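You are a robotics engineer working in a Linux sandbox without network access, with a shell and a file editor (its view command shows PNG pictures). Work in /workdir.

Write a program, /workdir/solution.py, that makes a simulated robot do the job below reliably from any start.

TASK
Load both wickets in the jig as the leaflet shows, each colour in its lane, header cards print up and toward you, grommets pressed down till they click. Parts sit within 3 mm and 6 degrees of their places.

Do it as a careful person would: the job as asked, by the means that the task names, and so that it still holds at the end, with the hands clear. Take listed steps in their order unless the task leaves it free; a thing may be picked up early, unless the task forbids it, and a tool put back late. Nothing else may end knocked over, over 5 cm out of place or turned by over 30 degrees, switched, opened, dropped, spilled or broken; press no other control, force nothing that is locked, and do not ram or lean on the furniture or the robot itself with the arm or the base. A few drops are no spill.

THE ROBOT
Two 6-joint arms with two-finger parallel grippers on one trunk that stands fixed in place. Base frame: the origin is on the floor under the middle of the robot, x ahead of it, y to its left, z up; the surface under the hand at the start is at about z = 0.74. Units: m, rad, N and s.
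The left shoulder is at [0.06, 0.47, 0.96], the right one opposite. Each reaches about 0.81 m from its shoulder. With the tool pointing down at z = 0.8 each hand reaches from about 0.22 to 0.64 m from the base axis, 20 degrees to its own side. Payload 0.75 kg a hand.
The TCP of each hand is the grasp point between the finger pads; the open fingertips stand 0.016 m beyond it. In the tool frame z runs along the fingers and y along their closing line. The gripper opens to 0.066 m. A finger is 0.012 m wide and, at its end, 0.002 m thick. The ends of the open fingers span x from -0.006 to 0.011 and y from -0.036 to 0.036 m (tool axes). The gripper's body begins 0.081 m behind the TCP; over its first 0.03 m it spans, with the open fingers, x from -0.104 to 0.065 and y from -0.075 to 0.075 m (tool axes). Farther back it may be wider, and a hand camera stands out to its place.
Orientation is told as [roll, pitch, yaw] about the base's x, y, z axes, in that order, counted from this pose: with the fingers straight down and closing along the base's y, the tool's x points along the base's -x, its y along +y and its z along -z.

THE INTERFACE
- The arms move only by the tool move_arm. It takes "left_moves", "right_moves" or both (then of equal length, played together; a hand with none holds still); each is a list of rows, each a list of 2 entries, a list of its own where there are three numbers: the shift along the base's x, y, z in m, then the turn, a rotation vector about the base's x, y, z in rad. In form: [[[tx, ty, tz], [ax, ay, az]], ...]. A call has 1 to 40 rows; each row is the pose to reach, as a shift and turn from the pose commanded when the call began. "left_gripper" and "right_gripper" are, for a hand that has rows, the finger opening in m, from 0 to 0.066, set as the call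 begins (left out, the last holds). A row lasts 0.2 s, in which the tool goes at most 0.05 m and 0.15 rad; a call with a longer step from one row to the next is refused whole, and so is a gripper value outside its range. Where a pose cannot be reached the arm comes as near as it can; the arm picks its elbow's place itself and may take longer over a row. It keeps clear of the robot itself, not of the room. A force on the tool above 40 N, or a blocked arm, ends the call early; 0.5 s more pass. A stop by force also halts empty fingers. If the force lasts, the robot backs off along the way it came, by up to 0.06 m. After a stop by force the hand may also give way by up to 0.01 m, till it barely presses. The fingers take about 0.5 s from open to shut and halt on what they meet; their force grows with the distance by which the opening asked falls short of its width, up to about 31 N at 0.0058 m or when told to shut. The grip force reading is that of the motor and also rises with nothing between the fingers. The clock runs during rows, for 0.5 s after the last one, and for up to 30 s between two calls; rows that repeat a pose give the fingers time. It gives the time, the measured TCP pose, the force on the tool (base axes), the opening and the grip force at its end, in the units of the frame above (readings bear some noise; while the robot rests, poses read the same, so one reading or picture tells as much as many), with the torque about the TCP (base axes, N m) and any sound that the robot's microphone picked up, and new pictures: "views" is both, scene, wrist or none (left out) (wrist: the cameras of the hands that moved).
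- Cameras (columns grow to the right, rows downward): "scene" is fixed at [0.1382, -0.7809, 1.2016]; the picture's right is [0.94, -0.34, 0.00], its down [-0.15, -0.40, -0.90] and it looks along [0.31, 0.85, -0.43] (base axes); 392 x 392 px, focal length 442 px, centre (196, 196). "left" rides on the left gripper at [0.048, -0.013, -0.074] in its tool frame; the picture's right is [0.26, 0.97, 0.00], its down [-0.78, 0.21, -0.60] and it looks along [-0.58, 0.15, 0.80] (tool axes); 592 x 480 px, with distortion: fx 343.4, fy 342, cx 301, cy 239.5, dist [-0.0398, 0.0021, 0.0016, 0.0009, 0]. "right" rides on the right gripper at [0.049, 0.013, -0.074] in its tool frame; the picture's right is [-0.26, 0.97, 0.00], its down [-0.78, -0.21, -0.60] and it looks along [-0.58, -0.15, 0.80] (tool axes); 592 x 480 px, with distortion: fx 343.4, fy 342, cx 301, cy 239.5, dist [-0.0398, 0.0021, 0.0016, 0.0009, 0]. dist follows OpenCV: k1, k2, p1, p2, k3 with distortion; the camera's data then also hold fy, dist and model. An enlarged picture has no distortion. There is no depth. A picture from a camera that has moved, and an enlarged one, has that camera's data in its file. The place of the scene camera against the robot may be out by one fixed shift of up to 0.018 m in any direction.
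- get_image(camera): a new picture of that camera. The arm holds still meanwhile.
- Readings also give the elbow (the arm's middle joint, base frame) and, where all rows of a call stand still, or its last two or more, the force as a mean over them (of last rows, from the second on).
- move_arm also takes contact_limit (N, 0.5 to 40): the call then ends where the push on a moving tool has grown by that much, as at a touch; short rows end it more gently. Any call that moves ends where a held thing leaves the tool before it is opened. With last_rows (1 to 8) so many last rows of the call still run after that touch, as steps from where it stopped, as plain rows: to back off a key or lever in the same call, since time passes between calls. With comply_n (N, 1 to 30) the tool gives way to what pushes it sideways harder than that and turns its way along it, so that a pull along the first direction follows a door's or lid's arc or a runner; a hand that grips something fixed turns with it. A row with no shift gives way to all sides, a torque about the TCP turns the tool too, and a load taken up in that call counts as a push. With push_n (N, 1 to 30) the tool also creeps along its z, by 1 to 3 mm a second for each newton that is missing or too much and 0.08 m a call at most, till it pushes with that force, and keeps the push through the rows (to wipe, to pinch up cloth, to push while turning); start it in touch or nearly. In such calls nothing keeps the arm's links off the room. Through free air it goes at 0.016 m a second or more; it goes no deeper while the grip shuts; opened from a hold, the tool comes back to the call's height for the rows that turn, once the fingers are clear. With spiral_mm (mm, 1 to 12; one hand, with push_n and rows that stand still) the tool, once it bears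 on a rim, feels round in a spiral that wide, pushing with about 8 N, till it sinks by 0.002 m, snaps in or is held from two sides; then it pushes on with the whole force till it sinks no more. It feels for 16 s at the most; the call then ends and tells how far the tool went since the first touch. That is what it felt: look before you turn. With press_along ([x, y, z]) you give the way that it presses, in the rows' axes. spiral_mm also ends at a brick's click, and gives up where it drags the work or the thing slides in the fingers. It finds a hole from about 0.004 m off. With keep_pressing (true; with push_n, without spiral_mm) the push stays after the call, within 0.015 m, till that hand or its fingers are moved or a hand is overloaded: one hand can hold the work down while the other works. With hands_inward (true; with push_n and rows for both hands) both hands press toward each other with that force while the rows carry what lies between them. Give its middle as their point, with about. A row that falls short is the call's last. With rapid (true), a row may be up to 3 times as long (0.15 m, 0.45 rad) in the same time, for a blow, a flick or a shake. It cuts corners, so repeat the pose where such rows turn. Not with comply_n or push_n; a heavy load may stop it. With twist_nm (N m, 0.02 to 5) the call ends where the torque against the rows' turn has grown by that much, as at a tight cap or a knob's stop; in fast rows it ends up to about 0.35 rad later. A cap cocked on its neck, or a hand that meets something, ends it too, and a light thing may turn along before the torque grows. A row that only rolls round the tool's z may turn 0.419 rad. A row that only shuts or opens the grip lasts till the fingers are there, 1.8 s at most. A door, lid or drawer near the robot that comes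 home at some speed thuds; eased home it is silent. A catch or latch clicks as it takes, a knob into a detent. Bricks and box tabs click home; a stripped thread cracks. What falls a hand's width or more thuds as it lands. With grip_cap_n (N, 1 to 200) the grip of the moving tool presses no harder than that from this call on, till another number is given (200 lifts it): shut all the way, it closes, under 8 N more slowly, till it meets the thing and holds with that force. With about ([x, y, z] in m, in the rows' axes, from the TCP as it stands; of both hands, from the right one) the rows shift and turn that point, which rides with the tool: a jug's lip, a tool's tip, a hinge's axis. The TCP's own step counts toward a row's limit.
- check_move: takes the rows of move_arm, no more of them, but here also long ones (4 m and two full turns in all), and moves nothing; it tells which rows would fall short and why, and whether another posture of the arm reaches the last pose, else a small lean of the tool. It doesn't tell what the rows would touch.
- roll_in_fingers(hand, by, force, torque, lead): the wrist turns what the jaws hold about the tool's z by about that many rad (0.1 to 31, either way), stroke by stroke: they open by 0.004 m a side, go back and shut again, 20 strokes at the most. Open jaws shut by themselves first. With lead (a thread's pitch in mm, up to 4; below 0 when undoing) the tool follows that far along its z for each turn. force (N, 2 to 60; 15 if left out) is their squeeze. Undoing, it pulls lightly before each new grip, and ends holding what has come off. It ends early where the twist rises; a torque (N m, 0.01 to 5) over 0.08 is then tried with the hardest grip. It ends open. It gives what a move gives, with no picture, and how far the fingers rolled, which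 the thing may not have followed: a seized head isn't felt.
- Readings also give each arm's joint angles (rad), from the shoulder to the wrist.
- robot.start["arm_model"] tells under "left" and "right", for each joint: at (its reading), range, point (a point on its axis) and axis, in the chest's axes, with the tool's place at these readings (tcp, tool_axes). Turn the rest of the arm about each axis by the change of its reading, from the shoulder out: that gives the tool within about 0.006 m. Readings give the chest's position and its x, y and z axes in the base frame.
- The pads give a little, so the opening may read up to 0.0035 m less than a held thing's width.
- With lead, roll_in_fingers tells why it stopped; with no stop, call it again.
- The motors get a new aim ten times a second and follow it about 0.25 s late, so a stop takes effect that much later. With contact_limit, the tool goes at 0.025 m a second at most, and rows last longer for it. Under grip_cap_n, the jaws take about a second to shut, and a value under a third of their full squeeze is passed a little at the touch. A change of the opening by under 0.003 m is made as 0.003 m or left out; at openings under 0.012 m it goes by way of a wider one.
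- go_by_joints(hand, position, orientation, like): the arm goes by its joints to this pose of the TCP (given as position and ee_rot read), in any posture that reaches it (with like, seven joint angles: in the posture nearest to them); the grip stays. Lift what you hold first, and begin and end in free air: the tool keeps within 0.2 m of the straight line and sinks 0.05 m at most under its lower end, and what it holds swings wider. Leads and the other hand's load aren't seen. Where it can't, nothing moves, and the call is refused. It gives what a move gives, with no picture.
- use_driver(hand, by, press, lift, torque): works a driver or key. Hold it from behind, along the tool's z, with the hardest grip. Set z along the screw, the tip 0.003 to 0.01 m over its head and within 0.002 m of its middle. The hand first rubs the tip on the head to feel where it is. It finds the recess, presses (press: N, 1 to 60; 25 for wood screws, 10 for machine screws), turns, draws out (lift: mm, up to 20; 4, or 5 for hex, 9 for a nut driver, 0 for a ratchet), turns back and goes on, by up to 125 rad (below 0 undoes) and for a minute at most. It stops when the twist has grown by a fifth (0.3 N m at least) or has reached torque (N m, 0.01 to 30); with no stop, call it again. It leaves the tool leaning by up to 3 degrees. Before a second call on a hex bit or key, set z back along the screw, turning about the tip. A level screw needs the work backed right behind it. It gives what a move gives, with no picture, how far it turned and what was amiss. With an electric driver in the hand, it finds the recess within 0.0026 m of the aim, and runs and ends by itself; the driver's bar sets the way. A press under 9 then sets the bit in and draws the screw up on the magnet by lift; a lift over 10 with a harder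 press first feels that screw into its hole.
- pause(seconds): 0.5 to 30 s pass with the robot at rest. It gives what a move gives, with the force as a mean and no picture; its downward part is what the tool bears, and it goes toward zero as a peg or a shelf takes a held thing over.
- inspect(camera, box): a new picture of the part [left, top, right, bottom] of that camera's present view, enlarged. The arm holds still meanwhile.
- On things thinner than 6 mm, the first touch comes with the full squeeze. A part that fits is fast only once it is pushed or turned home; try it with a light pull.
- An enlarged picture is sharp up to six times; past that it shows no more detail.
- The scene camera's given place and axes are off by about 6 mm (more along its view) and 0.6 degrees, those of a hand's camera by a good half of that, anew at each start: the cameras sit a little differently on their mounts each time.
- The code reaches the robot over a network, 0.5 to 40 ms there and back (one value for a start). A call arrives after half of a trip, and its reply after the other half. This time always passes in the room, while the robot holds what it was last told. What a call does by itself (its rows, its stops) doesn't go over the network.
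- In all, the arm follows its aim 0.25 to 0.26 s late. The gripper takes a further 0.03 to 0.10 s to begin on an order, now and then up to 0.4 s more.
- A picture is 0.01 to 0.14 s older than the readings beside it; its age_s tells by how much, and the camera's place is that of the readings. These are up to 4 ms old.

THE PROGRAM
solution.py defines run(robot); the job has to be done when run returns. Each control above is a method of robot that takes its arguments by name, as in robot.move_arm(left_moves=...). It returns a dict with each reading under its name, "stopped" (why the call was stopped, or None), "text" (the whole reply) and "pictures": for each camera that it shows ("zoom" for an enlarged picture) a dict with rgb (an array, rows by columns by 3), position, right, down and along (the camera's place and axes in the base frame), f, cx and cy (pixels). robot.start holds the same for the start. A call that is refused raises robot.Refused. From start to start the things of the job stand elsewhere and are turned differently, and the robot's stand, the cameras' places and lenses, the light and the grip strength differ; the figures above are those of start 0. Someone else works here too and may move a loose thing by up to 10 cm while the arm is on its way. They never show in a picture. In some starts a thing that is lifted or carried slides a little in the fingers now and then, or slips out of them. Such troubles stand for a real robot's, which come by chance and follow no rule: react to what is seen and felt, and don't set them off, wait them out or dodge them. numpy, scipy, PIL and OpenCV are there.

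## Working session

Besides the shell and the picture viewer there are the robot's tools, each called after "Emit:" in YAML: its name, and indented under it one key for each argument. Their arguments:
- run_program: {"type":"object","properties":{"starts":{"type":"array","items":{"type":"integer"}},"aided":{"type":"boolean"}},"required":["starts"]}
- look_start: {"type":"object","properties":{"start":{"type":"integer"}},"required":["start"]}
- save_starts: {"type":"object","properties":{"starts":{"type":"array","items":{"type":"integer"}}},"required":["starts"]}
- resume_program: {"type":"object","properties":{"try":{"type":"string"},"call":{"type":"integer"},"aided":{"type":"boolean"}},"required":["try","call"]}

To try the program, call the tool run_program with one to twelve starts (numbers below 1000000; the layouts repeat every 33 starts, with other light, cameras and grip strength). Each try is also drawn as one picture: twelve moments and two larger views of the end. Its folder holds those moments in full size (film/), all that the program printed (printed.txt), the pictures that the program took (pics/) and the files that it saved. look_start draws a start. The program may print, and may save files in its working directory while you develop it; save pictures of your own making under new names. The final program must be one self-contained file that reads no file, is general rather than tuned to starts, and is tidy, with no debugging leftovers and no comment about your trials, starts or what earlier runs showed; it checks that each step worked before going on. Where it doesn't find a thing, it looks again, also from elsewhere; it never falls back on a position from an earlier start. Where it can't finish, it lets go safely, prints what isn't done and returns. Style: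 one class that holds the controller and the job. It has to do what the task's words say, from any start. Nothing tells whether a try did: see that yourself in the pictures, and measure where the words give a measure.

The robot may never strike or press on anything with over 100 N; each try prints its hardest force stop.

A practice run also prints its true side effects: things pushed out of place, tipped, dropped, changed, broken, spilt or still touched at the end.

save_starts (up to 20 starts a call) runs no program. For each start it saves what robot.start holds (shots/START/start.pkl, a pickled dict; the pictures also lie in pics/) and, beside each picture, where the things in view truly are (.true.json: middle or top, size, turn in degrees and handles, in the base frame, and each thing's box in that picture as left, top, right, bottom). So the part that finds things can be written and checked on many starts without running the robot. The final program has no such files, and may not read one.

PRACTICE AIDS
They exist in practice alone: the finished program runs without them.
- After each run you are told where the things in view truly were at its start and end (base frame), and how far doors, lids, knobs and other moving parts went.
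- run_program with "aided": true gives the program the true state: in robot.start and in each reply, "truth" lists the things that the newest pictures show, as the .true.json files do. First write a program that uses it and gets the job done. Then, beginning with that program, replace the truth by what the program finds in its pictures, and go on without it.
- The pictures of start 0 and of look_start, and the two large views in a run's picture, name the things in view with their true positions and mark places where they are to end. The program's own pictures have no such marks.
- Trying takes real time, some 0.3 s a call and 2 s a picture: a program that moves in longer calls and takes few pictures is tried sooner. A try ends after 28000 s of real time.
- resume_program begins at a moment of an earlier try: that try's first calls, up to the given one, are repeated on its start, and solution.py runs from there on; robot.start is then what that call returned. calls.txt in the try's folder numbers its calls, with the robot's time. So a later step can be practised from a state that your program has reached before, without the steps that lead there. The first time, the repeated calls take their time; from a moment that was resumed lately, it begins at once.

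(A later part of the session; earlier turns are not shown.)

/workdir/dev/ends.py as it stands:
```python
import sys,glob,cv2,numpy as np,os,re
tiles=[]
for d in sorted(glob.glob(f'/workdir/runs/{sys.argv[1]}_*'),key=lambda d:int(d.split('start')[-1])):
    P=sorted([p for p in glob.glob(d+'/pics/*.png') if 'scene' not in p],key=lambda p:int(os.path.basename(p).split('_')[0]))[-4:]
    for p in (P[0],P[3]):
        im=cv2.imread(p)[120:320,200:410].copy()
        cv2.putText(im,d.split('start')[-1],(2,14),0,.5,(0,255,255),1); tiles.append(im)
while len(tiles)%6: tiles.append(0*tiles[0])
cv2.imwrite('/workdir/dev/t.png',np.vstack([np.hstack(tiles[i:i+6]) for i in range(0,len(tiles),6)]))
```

View /workdir/dev/t.png

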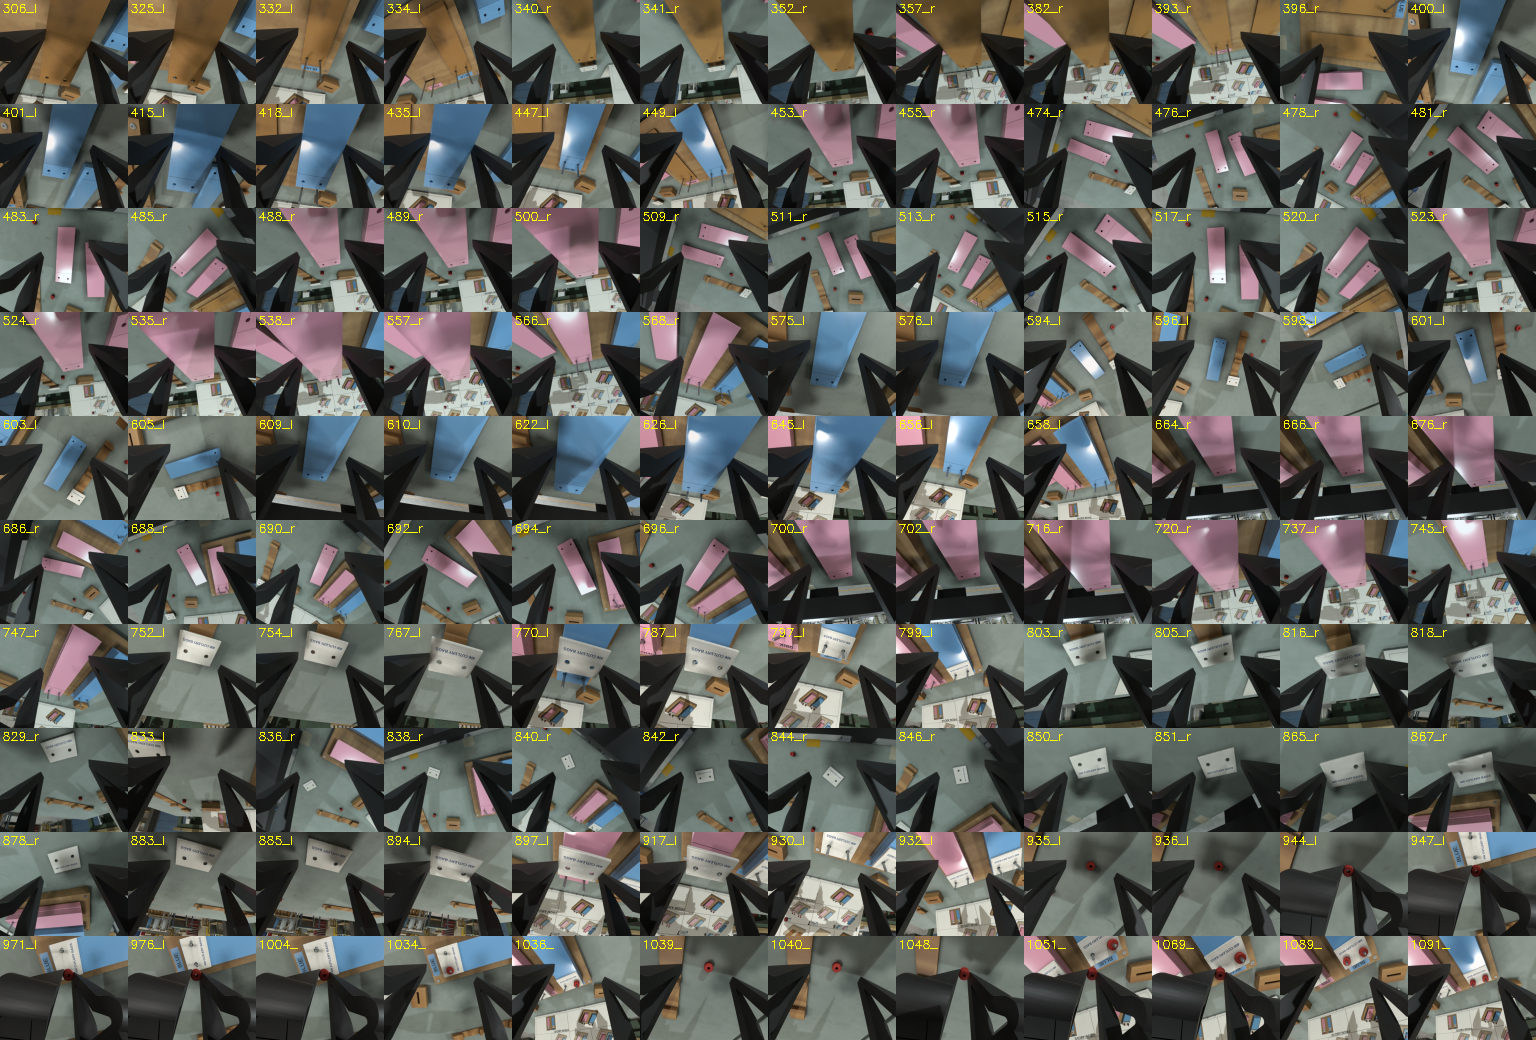

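Emit:
run_program:
  starts: [430,431,434,435,439,440,442,444,445,446,448,449]

```text
start 430: the program ran to its end; ended at 1413 s after 963 calls; force stops 0; side effects: none; picture: runs/085_start430/film.png
truly, at the start (base frame, m): wire wicket middle [0.534, 0.247, 0.786], turned -72.0 degrees; backing card middle [0.369, 0.451, 0.756], turned -94.0 degrees; blue bag wad middle [0.372, 0.236, 0.747], turned -87.0 degrees; blue bag wad middle [0.337, 0.36, 0.747], turned -86.0 degrees; header card middle [0.521, 0.44, 0.756], turned -94.0 degrees; wire wicket middle [0.553, -0.055, 0.786], turned -70.0 degrees; backing card middle [0.318, -0.259, 0.756], turned -117.0 degrees; pink bag wad middle [0.309, -0.048, 0.747], turned -91.0 degrees; pink bag wad middle [0.298, -0.13, 0.747], turned -90.0 degrees; header card middle [0.453, -0.328, 0.756], turned -117.0 degrees; rubber grommet middle [0.347, 0.516, 0.746], turned -39.0 degrees; rubber grommet middle [0.556, 0.014, 0.746], turned -151.0 degrees; rubber grommet middle [0.496, -0.045, 0.746], turned -155.0 degrees; card rest middle [0.36, -0.28, 0.747], turned -117.0 degrees; wire holder middle [0.534, 0.247, 0.753], turned -72.0 degrees; wire holder middle [0.553, -0.055, 0.753], turned -70.0 degrees
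truly, at the end (base frame, m): wire wicket middle [0.48, 0.152, 0.786], turned -90.0 degrees; backing card middle [0.402, 0.152, 0.768], turned -90.0 degrees; blue bag wad middle [0.402, 0.152, 0.791], turned -90.0 degrees; blue bag wad middle [0.403, 0.152, 0.777], turned -90.0 degrees; header card middle [0.474, 0.152, 0.8], turned -90.0 degrees; wire wicket middle [0.48, 0.048, 0.786], turned -90.0 degrees; backing card middle [0.403, 0.048, 0.768], turned -90.0 degrees; pink bag wad middle [0.403, 0.048, 0.777], turned -90.0 degrees; pink bag wad middle [0.403, 0.048, 0.791], turned -90.0 degrees; header card middle [0.475, 0.048, 0.8], turned -90.0 degrees; rubber grommet middle [0.48, 0.064, 0.808], turned -57.0 degrees; rubber grommet middle [0.48, 0.136, 0.809], turned -174.0 degrees; rubber grommet middle [0.48, 0.032, 0.808], turned -155.0 degrees; card rest middle [0.416, 0.447, 0.747], turned -94.0 degrees; card rest middle [0.36, -0.28, 0.747], turned -117.0 degrees
Done: both wickets are loaded.

start 431: the program ran to its end; ended at 1447 s after 1000 calls; force stops 0; side effects: none; picture: runs/085_start431/film.png
truly, at the start (base frame, m): wire wicket middle [0.487, 0.237, 0.786], turned -90.0 degrees; backing card middle [0.342, 0.459, 0.756], turned -87.0 degrees; blue bag wad middle [0.585, 0.117, 0.747], turned 178.0 degrees; blue bag wad middle [0.282, 0.279, 0.747], turned -68.0 degrees; header card middle [0.494, 0.467, 0.756], turned -87.0 degrees; wire wicket middle [0.493, -0.043, 0.786], turned -104.0 degrees; backing card middle [0.323, -0.245, 0.756], turned -81.0 degrees; pink bag wad middle [0.343, -0.06, 0.747], turned -81.0 degrees; pink bag wad middle [0.328, -0.15, 0.747], turned -91.0 degrees; header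 card middle [0.473, -0.221, 0.756], turned -81.0 degrees; rubber grommet middle [0.609, 0.344, 0.746], turned 58.0 degrees; rubber grommet middle [0.658, -0.13, 0.746], turned -102.0 degrees; rubber grommet middle [0.565, -0.159, 0.746], turned 129.0 degrees; wire holder middle [0.487, 0.237, 0.753], turned -90.0 degrees; card rest middle [0.37, -0.237, 0.747], turned -81.0 degrees; wire holder middle [0.493, -0.043, 0.753], turned -104.0 degrees
truly, at the end (base frame, m): wire wicket middle [0.48, 0.153, 0.786], turned -90.0 degrees; backing card middle [0.402, 0.152, 0.768], turned -90.0 degrees; blue bag wad middle [0.402, 0.152, 0.791], turned -90.0 degrees; blue bag wad middle [0.402, 0.153, 0.777], turned -90.0 degrees; header card middle [0.475, 0.152, 0.8], turned -90.0 degrees; wire wicket middle [0.48, 0.048, 0.786], turned -90.0 degrees; backing card middle [0.403, 0.049, 0.768], turned -90.0 degrees; pink bag wad middle [0.403, 0.048, 0.777], turned -90.0 degrees; pink bag wad middle [0.403, 0.047, 0.791], turned -89.0 degrees; header card middle [0.475, 0.048, 0.8], turned -89.0 degrees; rubber grommet middle [0.48, 0.137, 0.808], turned -39.0 degrees; rubber grommet middle [0.48, 0.064, 0.808], turned -79.0 degrees; rubber grommet middle [0.48, 0.032, 0.808], turned 146.0 degrees; card rest middle [0.389, 0.461, 0.747], turned -87.0 degrees; card rest middle [0.37, -0.237, 0.747], turned -81.0 degrees; wire holder middle [0.485, 0.237, 0.753], turned -90.0 degrees
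Trouble: the right arm stays off its aim
Done: both wickets are loaded.

start 434: the program ran to its end; ended at 1283 s after 905 calls; force stops 0; side effects: none; picture: runs/085_start434/film.png
truly, at the start (base frame, m): wire wicket middle [0.522, 0.161, 0.786], turned -113.0 degrees; backing card middle [0.35, 0.383, 0.756], turned -107.0 degrees; blue bag wad middle [0.326, 0.154, 0.747], turned -94.0 degrees; blue bag wad middle [0.31, 0.252, 0.747], turned -89.0 degrees; header card middle [0.495, 0.338, 0.756], turned -107.0 degrees; wire wicket middle [0.485, -0.228, 0.786], turned -96.0 degrees; backing card middle [0.407, -0.375, 0.756], turned -106.0 degrees; pink bag wad middle [0.336, -0.175, 0.747], turned -84.0 degrees; pink bag wad middle [0.334, -0.257, 0.747], turned -89.0 degrees; header card middle [0.554, -0.416, 0.756], turned -106.0 degrees; rubber grommet middle [0.564, 0.04, 0.746], turned 28.0 degrees; rubber grommet middle [0.619, 0.231, 0.746], turned 24.0 degrees; rubber grommet middle [0.541, -0.283, 0.746], turned 37.0 degrees; rubber grommet middle [0.542, -0.193, 0.746], turned 146.0 degrees; card rest middle [0.452, -0.388, 0.747], turned -106.0 degrees; wire holder middle [0.522, 0.161, 0.753], turned -113.0 degrees
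truly, at the end (base frame, m): wire wicket middle [0.48, 0.052, 0.786], turned -90.0 degrees; backing card middle [0.403, 0.052, 0.768], turned -90.0 degrees; blue bag wad middle [0.402, 0.052, 0.777], turned -90.0 degrees; blue bag wad middle [0.403, 0.052, 0.791], turned -90.0 degrees; header card middle [0.475, 0.052, 0.8], turned -90.0 degrees; wire wicket middle [0.48, -0.052, 0.786], turned -90.0 degrees; pink bag wad middle [0.403, -0.051, 0.777], turned -90.0 degrees; pink bag wad middle [0.403, -0.052, 0.791], turned -90.0 degrees; header card middle [0.475, -0.052, 0.8], turned -90.0 degrees; rubber grommet middle [0.48, 0.068, 0.808], turned 19.0 degrees; rubber grommet middle [0.48, 0.036, 0.808], turned -7.0 degrees; rubber grommet middle [0.48, -0.068, 0.808], turned 67.0 degrees; card rest middle [0.395, 0.369, 0.747], turned -107.0 degrees; card rest middle [0.452, -0.388, 0.747], turned -106.0 degrees; wire holder middle [0.483, -0.229, 0.753], turned -96.0 degrees
Done: both wickets are loaded.

start 435: the program ran to its end; ended at 1370 s after 914 calls; force stops 0; side effects: none; picture: runs/085_start435/film.png
truly, at the start (base frame, m): wire wicket middle [0.496, 0.269, 0.786], turned -93.0 degrees; backing card middle [0.348, 0.445, 0.756], turned -90.0 degrees; blue bag wad middle [0.29, 0.265, 0.747], turned -105.0 degrees; blue bag wad middle [0.309, 0.369, 0.747], turned -91.0 degrees; header card middle [0.5, 0.445, 0.756], turned -90.0 degrees; wire wicket middle [0.589, -0.056, 0.786], turned -72.0 degrees; backing card middle [0.329, -0.29, 0.756], turned -95.0 degrees; pink bag wad middle [0.31, -0.072, 0.747], turned -87.0 degrees; pink bag wad middle [0.362, -0.151, 0.747], turned -89.0 degrees; header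 card middle [0.48, -0.303, 0.756], turned -95.0 degrees; rubber grommet middle [0.398, 0.561, 0.746], turned 32.0 degrees; rubber grommet middle [0.488, 0.501, 0.746], turned 27.0 degrees; rubber grommet middle [0.595, 0.127, 0.746], turned 128.0 degrees; rubber grommet middle [0.574, -0.15, 0.746], turned -122.0 degrees; wire holder middle [0.496, 0.269, 0.753], turned -93.0 degrees; card rest middle [0.395, 0.445, 0.747], turned -90.0 degrees
truly, at the end (base frame, m): wire wicket middle [0.48, 0.153, 0.786], turned -90.0 degrees; backing card middle [0.402, 0.153, 0.768], turned -90.0 degrees; blue bag wad middle [0.402, 0.152, 0.777], turned -90.0 degrees; blue bag wad middle [0.403, 0.152, 0.791], turned -90.0 degrees; header card middle [0.475, 0.152, 0.8], turned -90.0 degrees; wire wicket middle [0.48, 0.048, 0.786], turned -90.0 degrees; backing card middle [0.402, 0.048, 0.768], turned -90.0 degrees; pink bag wad middle [0.403, 0.048, 0.777], turned -90.0 degrees; pink bag wad middle [0.403, 0.047, 0.791], turned -89.0 degrees; header card middle [0.475, 0.048, 0.8], turned -89.0 degrees; rubber grommet middle [0.48, 0.169, 0.808], turned -28.0 degrees; rubber grommet middle [0.48, 0.137, 0.808], turned -11.0 degrees; rubber grommet middle [0.48, 0.064, 0.808], turned 112.0 degrees; rubber grommet middle [0.48, 0.032, 0.808], turned -102.0 degrees; card rest middle [0.395, 0.445, 0.747], turned -90.0 degrees; card rest middle [0.376, -0.294, 0.747], turned -95.0 degrees
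Done: both wickets are loaded.

start 439: the program ran to its end; ended at 1353 s after 943 calls; force stops 0; side effects: none; picture: runs/085_start439/film.png
truly, at the start (base frame, m): wire wicket middle [0.54, 0.253, 0.786], turned -59.0 degrees; backing card middle [0.406, 0.412, 0.756], turned -89.0 degrees; blue bag wad middle [0.345, 0.206, 0.747], turned -104.0 degrees; blue bag wad middle [0.362, 0.309, 0.747], turned -93.0 degrees; header card middle [0.558, 0.414, 0.756], turned -89.0 degrees; wire wicket middle [0.578, -0.119, 0.786], turned -98.0 degrees; backing card middle [0.388, -0.341, 0.756], turned -86.0 degrees; pink bag wad middle [0.358, -0.131, 0.747], turned -89.0 degrees; pink bag wad middle [0.401, -0.215, 0.747], turned -87.0 degrees; header card middle [0.539, -0.33, 0.756], turned -86.0 degrees; rubber grommet middle [0.506, 0.33, 0.746], turned -46.0 degrees; rubber grommet middle [0.257, -0.037, 0.746], turned -169.0 degrees; rubber grommet middle [0.632, -0.301, 0.746], turned 47.0 degrees; card rest middle [0.435, -0.337, 0.747], turned -86.0 degrees; wire holder middle [0.578, -0.119, 0.753], turned -98.0 degrees; wire holder middle [0.54, 0.253, 0.753], turned -59.0 degrees
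truly, at the end (base frame, m): wire wicket middle [0.53, 0.102, 0.786], turned -90.0 degrees; backing card middle [0.452, 0.101, 0.768], turned -90.0 degrees; blue bag wad middle [0.453, 0.102, 0.777], turned -90.0 degrees; blue bag wad middle [0.452, 0.101, 0.791], turned -90.0 degrees; header card middle [0.524, 0.102, 0.8], turned -90.0 degrees; wire wicket middle [0.53, -0.002, 0.786], turned -90.0 degrees; pink bag wad middle [0.453, -0.002, 0.777], turned -90.0 degrees; pink bag wad middle [0.453, -0.002, 0.791], turned -90.0 degrees; header card middle [0.525, -0.002, 0.8], turned -90.0 degrees; rubber grommet middle [0.53, 0.086, 0.808], turned -81.0 degrees; rubber grommet middle [0.53, 0.118, 0.808], turned -65.0 degrees; rubber grommet middle [0.53, 0.014, 0.808], turned -80.0 degrees; rubber grommet middle [0.53, -0.018, 0.808], turned 81.0 degrees; card rest middle [0.453, 0.413, 0.747], turned -89.0 degrees; card rest middle [0.434, -0.337, 0.747], turned -86.0 degrees
Done: both wickets are loaded.

start 440: the program ran to its end; ended at 1363 s after 896 calls; force stops 0; side effects: none; picture: runs/085_start440/film.png
truly, at the start (base frame, m): wire wicket middle [0.59, 0.179, 0.786], turned -78.0 degrees; backing card middle [0.449, 0.428, 0.756], turned -81.0 degrees; blue bag wad middle [0.337, 0.224, 0.747], turned 96.0 degrees; blue bag wad middle [0.332, 0.319, 0.747], turned -89.0 degrees; header card middle [0.599, 0.453, 0.756], turned -81.0 degrees; wire wicket middle [0.597, -0.051, 0.786], turned -106.0 degrees; backing card middle [0.348, -0.295, 0.756], turned -90.0 degrees; pink bag wad middle [0.363, -0.129, 0.747], turned -92.0 degrees; pink bag wad middle [0.374, -0.217, 0.747], turned -90.0 degrees; header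 card middle [0.5, -0.295, 0.756], turned -90.0 degrees; rubber grommet middle [0.551, 0.293, 0.746], turned 46.0 degrees; rubber grommet middle [0.621, 0.027, 0.746], turned 169.0 degrees; rubber grommet middle [0.482, -0.357, 0.746], turned -115.0 degrees; rubber grommet middle [0.339, -0.35, 0.746], turned 31.0 degrees; card rest middle [0.395, -0.295, 0.747], turned -90.0 degrees; wire holder middle [0.59, 0.179, 0.753], turned -78.0 degrees
truly, at the end (base frame, m): wire wicket middle [0.48, 0.102, 0.786], turned -90.0 degrees; backing card middle [0.403, 0.103, 0.768], turned -90.0 degrees; blue bag wad middle [0.402, 0.103, 0.791], turned -90.0 degrees; blue bag wad middle [0.402, 0.102, 0.777], turned -90.0 degrees; header card middle [0.474, 0.103, 0.8], turned -90.0 degrees; wire wicket middle [0.48, -0.002, 0.786], turned -90.0 degrees; pink bag wad middle [0.402, -0.002, 0.777], turned -90.0 degrees; pink bag wad middle [0.403, -0.002, 0.791], turned -90.0 degrees; header card middle [0.475, -0.002, 0.8], turned -90.0 degrees; rubber grommet middle [0.48, 0.118, 0.809], turned 71.0 degrees; rubber grommet middle [0.48, 0.086, 0.809], turned -133.0 degrees; rubber grommet middle [0.48, -0.018, 0.808], turned -115.0 degrees; rubber grommet middle [0.48, 0.014, 0.808], turned -120.0 degrees; card rest middle [0.495, 0.435, 0.747], turned -81.0 degrees; card rest middle [0.395, -0.295, 0.747], turned -90.0 degrees
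Trouble: the grommet isn't where it was
Done: both wickets are loaded.

start 442: the program ran to its end; ended at 1820 s after 1228 calls; force stops 1, the hardest at 42 N; side effects: none; picture: runs/085_start442/film.png
truly, at the start (base frame, m): wire wicket middle [0.515, 0.308, 0.786], turned -118.0 degrees; backing card middle [0.342, 0.484, 0.756], turned -93.0 degrees; blue bag wad middle [0.329, 0.304, 0.747], turned -92.0 degrees; blue bag wad middle [0.341, 0.4, 0.747], turned -91.0 degrees; header card middle [0.494, 0.475, 0.756], turned -93.0 degrees; wire wicket middle [0.557, 0.067, 0.786], turned -71.0 degrees; backing card middle [0.348, -0.195, 0.756], turned -90.0 degrees; pink bag wad middle [0.38, -0.017, 0.747], turned 84.0 degrees; pink bag wad middle [0.368, -0.112, 0.747], turned -93.0 degrees; header card middle [0.5, -0.195, 0.756], turned -90.0 degrees; rubber grommet middle [0.469, 0.372, 0.746], turned -70.0 degrees; rubber grommet middle [0.344, 0.557, 0.746], turned 165.0 degrees; rubber grommet middle [0.349, -0.27, 0.746], turned 139.0 degrees; rubber grommet middle [0.489, -0.083, 0.746], turned 141.0 degrees; card rest middle [0.395, -0.195, 0.747], turned -90.0 degrees; wire holder middle [0.557, 0.067, 0.753], turned -71.0 degrees
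truly, at the end (base frame, m): wire wicket middle [0.48, 0.202, 0.786], turned -90.0 degrees; backing card middle [0.403, 0.202, 0.768], turned -91.0 degrees; blue bag wad middle [0.403, 0.202, 0.777], turned -90.0 degrees; blue bag wad middle [0.403, 0.202, 0.791], turned -90.0 degrees; header card middle [0.474, 0.202, 0.8], turned -90.0 degrees; wire wicket middle [0.48, 0.098, 0.786], turned -90.0 degrees; backing card middle [0.402, 0.098, 0.768], turned -90.0 degrees; pink bag wad middle [0.402, 0.098, 0.777], turned -90.0 degrees; pink bag wad middle [0.402, 0.098, 0.791], turned -90.0 degrees; header card middle [0.474, 0.098, 0.8], turned -90.0 degrees; rubber grommet middle [0.48, 0.186, 0.808], turned -116.0 degrees; rubber grommet middle [0.48, 0.218, 0.808], turned 119.0 degrees; rubber grommet middle [0.48, 0.082, 0.809], turned 134.0 degrees; rubber grommet middle [0.48, 0.114, 0.809], turned -178.0 degrees; card rest middle [0.389, 0.481, 0.747], turned -93.0 degrees; wire holder middle [0.51, 0.31, 0.753], turned -118.0 degrees
Trouble: the pink isn't where it was
Trouble: the grommet doesn't go in
Trouble: the left arm was stopped: stopped in row 3 (left hand): the force on the tool passed its limit at 42 N (the readings are from after the stop); the commanded pose is now the measured one
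Trouble: the grommet isn't where it was
Done: both wickets are loaded.

start 444: the program ran to its end; ended at 1274 s after 871 calls; force stops 0; side effects: none; picture: runs/085_start444/film.png
truly, at the start (base frame, m): wire wicket middle [0.54, 0.185, 0.786], turned -61.0 degrees; backing card middle [0.344, 0.397, 0.756], turned -99.0 degrees; blue bag wad middle [0.344, 0.152, 0.747], turned -106.0 degrees; blue bag wad middle [0.351, 0.263, 0.747], turned -84.0 degrees; header card middle [0.494, 0.373, 0.756], turned -99.0 degrees; wire wicket middle [0.507, -0.226, 0.786], turned -78.0 degrees; backing card middle [0.48, -0.351, 0.756], turned -97.0 degrees; pink bag wad middle [0.313, -0.164, 0.747], turned -96.0 degrees; pink bag wad middle [0.365, -0.261, 0.747], turned -88.0 degrees; header card middle [0.631, -0.369, 0.756], turned -97.0 degrees; rubber grommet middle [0.547, 0.113, 0.746], turned -31.0 degrees; rubber grommet middle [0.703, 0.316, 0.746], turned 68.0 degrees; wire holder middle [0.507, -0.226, 0.753], turned -78.0 degrees; card rest middle [0.526, -0.357, 0.747], turned -97.0 degrees; wire holder middle [0.54, 0.185, 0.753], turned -61.0 degrees; card rest middle [0.39, 0.39, 0.747], turned -99.0 degrees
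truly, at the end (base frame, m): wire wicket middle [0.48, 0.052, 0.786], turned -90.0 degrees; backing card middle [0.402, 0.052, 0.768], turned -90.0 degrees; blue bag wad middle [0.402, 0.052, 0.777], turned -90.0 degrees; blue bag wad middle [0.402, 0.052, 0.791], turned -90.0 degrees; header card middle [0.474, 0.052, 0.8], turned -90.0 degrees; backing card middle [0.403, -0.052, 0.768], turned -90.0 degrees; pink bag wad middle [0.403, -0.052, 0.777], turned -90.0 degrees; pink bag wad middle [0.403, -0.052, 0.791], turned -90.0 degrees; header card middle [0.475, -0.052, 0.8], turned -90.0 degrees; rubber grommet middle [0.48, 0.036, 0.809], turned -60.0 degrees; rubber grommet middle [0.48, 0.068, 0.809], turned 36.0 degrees; card rest middle [0.39, 0.39, 0.747], turned -99.0 degrees; card rest middle [0.526, -0.357, 0.747], turned -97.0 degrees; wire holder middle [0.505, -0.226, 0.753], turned -78.0 degrees
Trouble: the fingers missed the grommet
Done: both wickets are loaded.

start 445: the program ran to its end; ended at 1364 s after 919 calls; force stops 0; side effects: none; picture: runs/085_start445/film.png
truly, at the start (base frame, m): wire wicket middle [0.484, 0.156, 0.786], turned -61.0 degrees; backing card middle [0.524, 0.347, 0.756], turned -92.0 degrees; blue bag wad middle [0.371, 0.202, 0.747], turned -12.0 degrees; blue bag wad middle [0.549, 0.459, 0.747], turned 102.0 degrees; header card middle [0.676, 0.342, 0.756], turned -92.0 degrees; wire wicket middle [0.634, -0.117, 0.786], turned -115.0 degrees; backing card middle [0.386, -0.351, 0.756], turned -88.0 degrees; pink bag wad middle [0.35, -0.169, 0.747], turned -99.0 degrees; pink bag wad middle [0.399, -0.268, 0.747], turned -92.0 degrees; header card middle [0.538, -0.346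, 0.756], turned -88.0 degrees; rubber grommet middle [0.626, -0.022, 0.746], turned 160.0 degrees; rubber grommet middle [0.645, 0.118, 0.746], turned -171.0 degrees; rubber grommet middle [0.6, -0.295, 0.746], turned -13.0 degrees; rubber grommet middle [0.431, -0.435, 0.746], turned -143.0 degrees; wire holder middle [0.484, 0.156, 0.753], turned -61.0 degrees; card rest middle [0.433, -0.349, 0.747], turned -88.0 degrees
truly, at the end (base frame, m): wire wicket middle [0.53, 0.052, 0.786], turned -90.0 degrees; blue bag wad middle [0.453, 0.052, 0.777], turned -90.0 degrees; blue bag wad middle [0.452, 0.052, 0.791], turned -90.0 degrees; header card middle [0.524, 0.052, 0.8], turned -89.0 degrees; backing card middle [0.453, -0.052, 0.768], turned -90.0 degrees; pink bag wad middle [0.453, -0.052, 0.777], turned -90.0 degrees; pink bag wad middle [0.453, -0.052, 0.791], turned -90.0 degrees; header card middle [0.525, -0.052, 0.8], turned -90.0 degrees; rubber grommet middle [0.53, 0.068, 0.808], turned -37.0 degrees; rubber grommet middle [0.53, 0.036, 0.808], turned 142.0 degrees; rubber grommet middle [0.53, -0.068, 0.808], turned -163.0 degrees; card rest middle [0.433, -0.349, 0.747], turned -88.0 degrees; folded teal t-shirt middle [0.397, 0.86, 0.771], turned -89.0 degrees; folded teal t-shirt middle [0.4, 0.864, 0.75], turned -91.0 degrees; card rest middle [0.571, 0.346, 0.747], turned -92.0 degrees
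Done: both wickets are loaded.

start 446: the program ran to its end; ended at 1414 s after 970 calls; force stops 0; side effects: none; picture: runs/085_start446/film.png
truly, at the start (base frame, m): wire wicket middle [0.536, 0.25, 0.786], turned -83.0 degrees; backing card middle [0.403, 0.479, 0.756], turned -96.0 degrees; blue bag wad middle [0.343, 0.281, 0.747], turned -93.0 degrees; blue bag wad middle [0.295, 0.368, 0.747], turned -94.0 degrees; header card middle [0.554, 0.462, 0.756], turned -96.0 degrees; wire wicket middle [0.561, -0.023, 0.786], turned -122.0 degrees; backing card middle [0.354, -0.244, 0.756], turned -87.0 degrees; pink bag wad middle [0.369, -0.062, 0.747], turned -90.0 degrees; pink bag wad middle [0.31, -0.142, 0.747], turned -94.0 degrees; header card middle [0.506, -0.235, 0.756], turned -87.0 degrees; rubber grommet middle [0.571, 0.361, 0.746], turned -152.0 degrees; rubber grommet middle [0.318, -0.361, 0.746], turned -103.0 degrees; rubber grommet middle [0.631, -0.098, 0.746], turned -146.0 degrees; wire holder middle [0.536, 0.25, 0.753], turned -83.0 degrees; card rest middle [0.401, -0.241, 0.747], turned -87.0 degrees; wire holder middle [0.561, -0.023, 0.753], turned -122.0 degrees
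truly, at the end (base frame, m): wire wicket middle [0.48, 0.152, 0.786], turned -90.0 degrees; backing card middle [0.403, 0.152, 0.768], turned -90.0 degrees; blue bag wad middle [0.403, 0.152, 0.777], turned -90.0 degrees; blue bag wad middle [0.403, 0.152, 0.791], turned -90.0 degrees; header card middle [0.475, 0.152, 0.8], turned -90.0 degrees; wire wicket middle [0.48, 0.048, 0.786], turned -90.0 degrees; backing card middle [0.403, 0.047, 0.768], turned -90.0 degrees; pink bag wad middle [0.403, 0.048, 0.777], turned -90.0 degrees; pink bag wad middle [0.403, 0.048, 0.791], turned -90.0 degrees; header card middle [0.475, 0.048, 0.8], turned -90.0 degrees; rubber grommet middle [0.48, 0.136, 0.808], turned 34.0 degrees; rubber grommet middle [0.48, 0.032, 0.808], turned 127.0 degrees; rubber grommet middle [0.48, 0.064, 0.808], turned -119.0 degrees; card rest middle [0.45, 0.474, 0.747], turned -96.0 degrees; card rest middle [0.401, -0.241, 0.747], turned -87.0 degrees
Trouble: the grommet doesn't go in
Done: both wickets are loaded.

start 448: the program ran to its end; ended at 1375 s after 925 calls; force stops 0; side effects: none; picture: runs/085_start448/film.png
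truly, at the start (base frame, m): wire wicket middle [0.484, 0.151, 0.786], turned -110.0 degrees; backing card middle [0.314, 0.282, 0.756], turned -89.0 degrees; blue bag wad middle [0.337, 0.119, 0.747], turned 95.0 degrees; blue bag wad middle [0.338, 0.203, 0.747], turned -91.0 degrees; header card middle [0.466, 0.285, 0.756], turned -89.0 degrees; wire wicket middle [0.548, -0.257, 0.786], turned -93.0 degrees; backing card middle [0.408, -0.386, 0.756], turned -93.0 degrees; pink bag wad middle [0.36, -0.184, 0.747], turned -88.0 degrees; pink bag wad middle [0.32, -0.289, 0.747], turned -98.0 degrees; header card middle [0.56, -0.393, 0.756], turned -93.0 degrees; rubber grommet middle [0.324, 0.346, 0.746], turned -85.0 degrees; rubber grommet middle [0.426, -0.464, 0.746], turned 112.0 degrees; rubber grommet middle [0.593, -0.015, 0.746], turned 170.0 degrees; wire holder middle [0.484, 0.151, 0.753], turned -110.0 degrees; card rest middle [0.361, 0.283, 0.747], turned -89.0 degrees; card rest middle [0.455, -0.388, 0.747], turned -93.0 degrees
truly, at the end (base frame, m): wire wicket middle [0.48, 0.002, 0.786], turned -90.0 degrees; blue bag wad middle [0.402, 0.002, 0.791], turned -90.0 degrees; header card middle [0.474, 0.002, 0.8], turned -90.0 degrees; backing card middle [0.403, -0.102, 0.768], turned -90.0 degrees; pink bag wad middle [0.403, -0.102, 0.791], turned -90.0 degrees; pink bag wad middle [0.403, -0.102, 0.777], turned -90.0 degrees; header card middle [0.475, -0.102, 0.8], turned -90.0 degrees; rubber grommet middle [0.48, 0.018, 0.808], turned 64.0 degrees; rubber grommet middle [0.48, -0.014, 0.808], turned 176.0 degrees; card rest middle [0.455, -0.388, 0.747], turned -93.0 degrees; card rest middle [0.361, 0.283, 0.747], turned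 -89.0 degrees
Done: both wickets are loaded.

start 449: the program ran to its end; ended at 1372 s after 924 calls; force stops 0; side effects: none; picture: runs/085_start449/film.png
truly, at the start (base frame, m): wire wicket middle [0.562, 0.149, 0.786], turned -82.0 degrees; backing card middle [0.355, 0.308, 0.756], turned -96.0 degrees; blue bag wad middle [0.34, 0.111, 0.747], turned -93.0 degrees; blue bag wad middle [0.409, 0.212, 0.747], turned -86.0 degrees; header card middle [0.506, 0.293, 0.756], turned -96.0 degrees; wire wicket middle [0.502, -0.216, 0.786], turned -99.0 degrees; backing card middle [0.341, -0.409, 0.756], turned -101.0 degrees; pink bag wad middle [0.317, -0.223, 0.747], turned -88.0 degrees; pink bag wad middle [0.359, -0.309, 0.747], turned -83.0 degrees; header card middle [0.49, -0.439, 0.756], turned -101.0 degrees; rubber grommet middle [0.564, 0.046, 0.746], turned -78.0 degrees; rubber grommet middle [0.57, 0.009, 0.746], turned 111.0 degrees; rubber grommet middle [0.598, -0.128, 0.746], turned 24.0 degrees; rubber grommet middle [0.235, -0.114, 0.746], turned -107.0 degrees; wire holder middle [0.502, -0.216, 0.753], turned -99.0 degrees; card rest middle [0.387, -0.418, 0.747], turned -101.0 degrees
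truly, at the end (base frame, m): wire wicket middle [0.48, 0.003, 0.786], turned -90.0 degrees; backing card middle [0.403, 0.003, 0.768], turned -90.0 degrees; blue bag wad middle [0.403, 0.002, 0.777], turned -90.0 degrees; blue bag wad middle [0.402, 0.002, 0.791], turned -90.0 degrees; header card middle [0.474, 0.002, 0.8], turned -90.0 degrees; backing card middle [0.402, -0.102, 0.768], turned -90.0 degrees; pink bag wad middle [0.402, -0.102, 0.777], turned -90.0 degrees; pink bag wad middle [0.402, -0.102, 0.791], turned -90.0 degrees; header card middle [0.474, -0.102, 0.8], turned -90.0 degrees; rubber grommet middle [0.48, 0.019, 0.808], turned -115.0 degrees; rubber grommet middle [0.48, -0.013, 0.808], turned -89.0 degrees; rubber grommet middle [0.48, -0.086, 0.809], turned 121.0 degrees; card rest middle [0.387, -0.418, 0.747], turned -101.0 degrees; card rest middle [0.402, 0.304, 0.747], turned -96.0 degrees
Trouble: the blue isn't where it was
Done: both wickets are loaded.
```

```bash
cd /workdir; python dev/ends.py 085
```

```text
(no output)
```

View /workdir/dev/t.png

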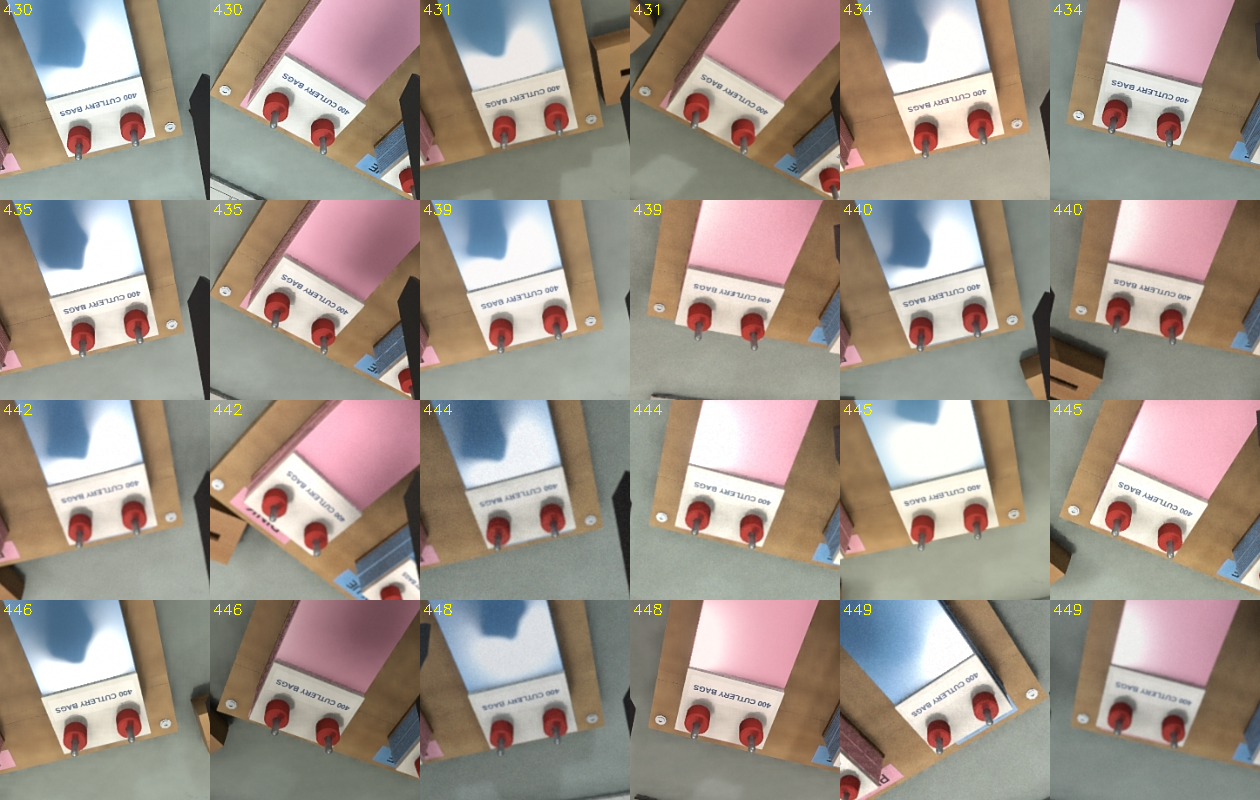

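```bash
cd /workdir && cmp solution.py dev/final_v5.py && echo same && wc -l solution.py && python -m py_compile solution.py && echo ok && grep -nE "open\(|pickle|json|imwrite|imread|truth|np\.load|np\.save" solution.py | head; head -40 solution.py
```

```text
same
2028 solution.py
ok
"""Loads two wire wickets in the jig: wickets, backing cards, bag wads, header cards, grommets.

Each arm first calibrates itself against the jig with its hand camera. From then on all poses are
in the jig's frame: the origin lies on the table under the middle between the two slots, x points
away from the robot and z up. Things are found by colour, measured by fitting their edges, and
measured again in the fingers before they are set in.
"""
from contextlib import suppress
from itertools import product
from types import SimpleNamespace as Record

import cv2
import numpy as np
from scipy.optimize import least_squares
from scipy.spatial.transform import Rotation

SIDES = ("left", "right")

# ---- The robot (m, rad) ----
UPPER_ARM, FOREARM, HAND, JOINT_AXES = (0.05955, 0.0, 0.3), 0.3, 0.1998, (2, 1, 1, 2, 1, 2)
# How far a joint's command must lead its reading against its load and its friction, at lift angles 0 and 1.
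SAG = np.array([[0, -13.5, -5.5, 0, -1.5, 0], [0, -27.5, -5.5, 0, -1.5, 0]]) * 1e-3
PLAY = np.array([[1.3, 10, 2, 1.2, 0.3, 1.2], [1.3, 16, 2, 1.2, 0.3, 1.2]]) * 1e-3
STIFFNESS = np.array([43, 265, 227, 10, 37, 10])  # N m per rad
DOWN = np.diag([-1.0, 1.0, -1.0, 1.0])  # the tool pointing down and facing along x
TIP = np.array([0.0036, 0.0, 0.0151])  # midway between the fingertips, in the tool frame
EYE = np.array([0.048, 0.0, -0.074])  # about where a hand's camera is
OPEN, TRUNK_FRONT, MOST_BEND, MOST_LEAN = 0.066, 0.15, 2.35, 0.92
# A finger's cross-sections from the tip up: z, x range, and y range beyond half the opening.
FINGER = np.array([[0.0151, -0.0013, 0.0085, 0.0, 0.0019],
                   [-0.0399, -0.0207, 0.0196, 0.0051, 0.0254],
                   [-0.0520, -0.0270, 0.0290, 0.0065, 0.0280],
                   [-0.0810, -0.0270, 0.0270, 0.0080, 0.0280]])

# ---- The things of the job (m); a flat part's origin lies under the middle between its holes ----
TABLE_Z, JIG_TOP, REST_TOP, SLOT_FLOOR, LANE_Y, LEG_Y = 0.74, 0.026, 0.014, 0.005, 0.052, 0.016
LEG_RADIUS, HOLE_RADIUS, BORE_RADIUS, BEVEL = 0.002, 0.003, 0.0021, 0.00065
CHAMFER, SQUASH = 0.001, 0.0046  # of a grommet: its rims, and the share by which a newton of grip flattens it
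LEAFLET_SLOPE = np.radians(63)
RIBS = ((-0.116, -0.102), (0.004, 0.018), (0.088, 0.124))  # along a card rest
```

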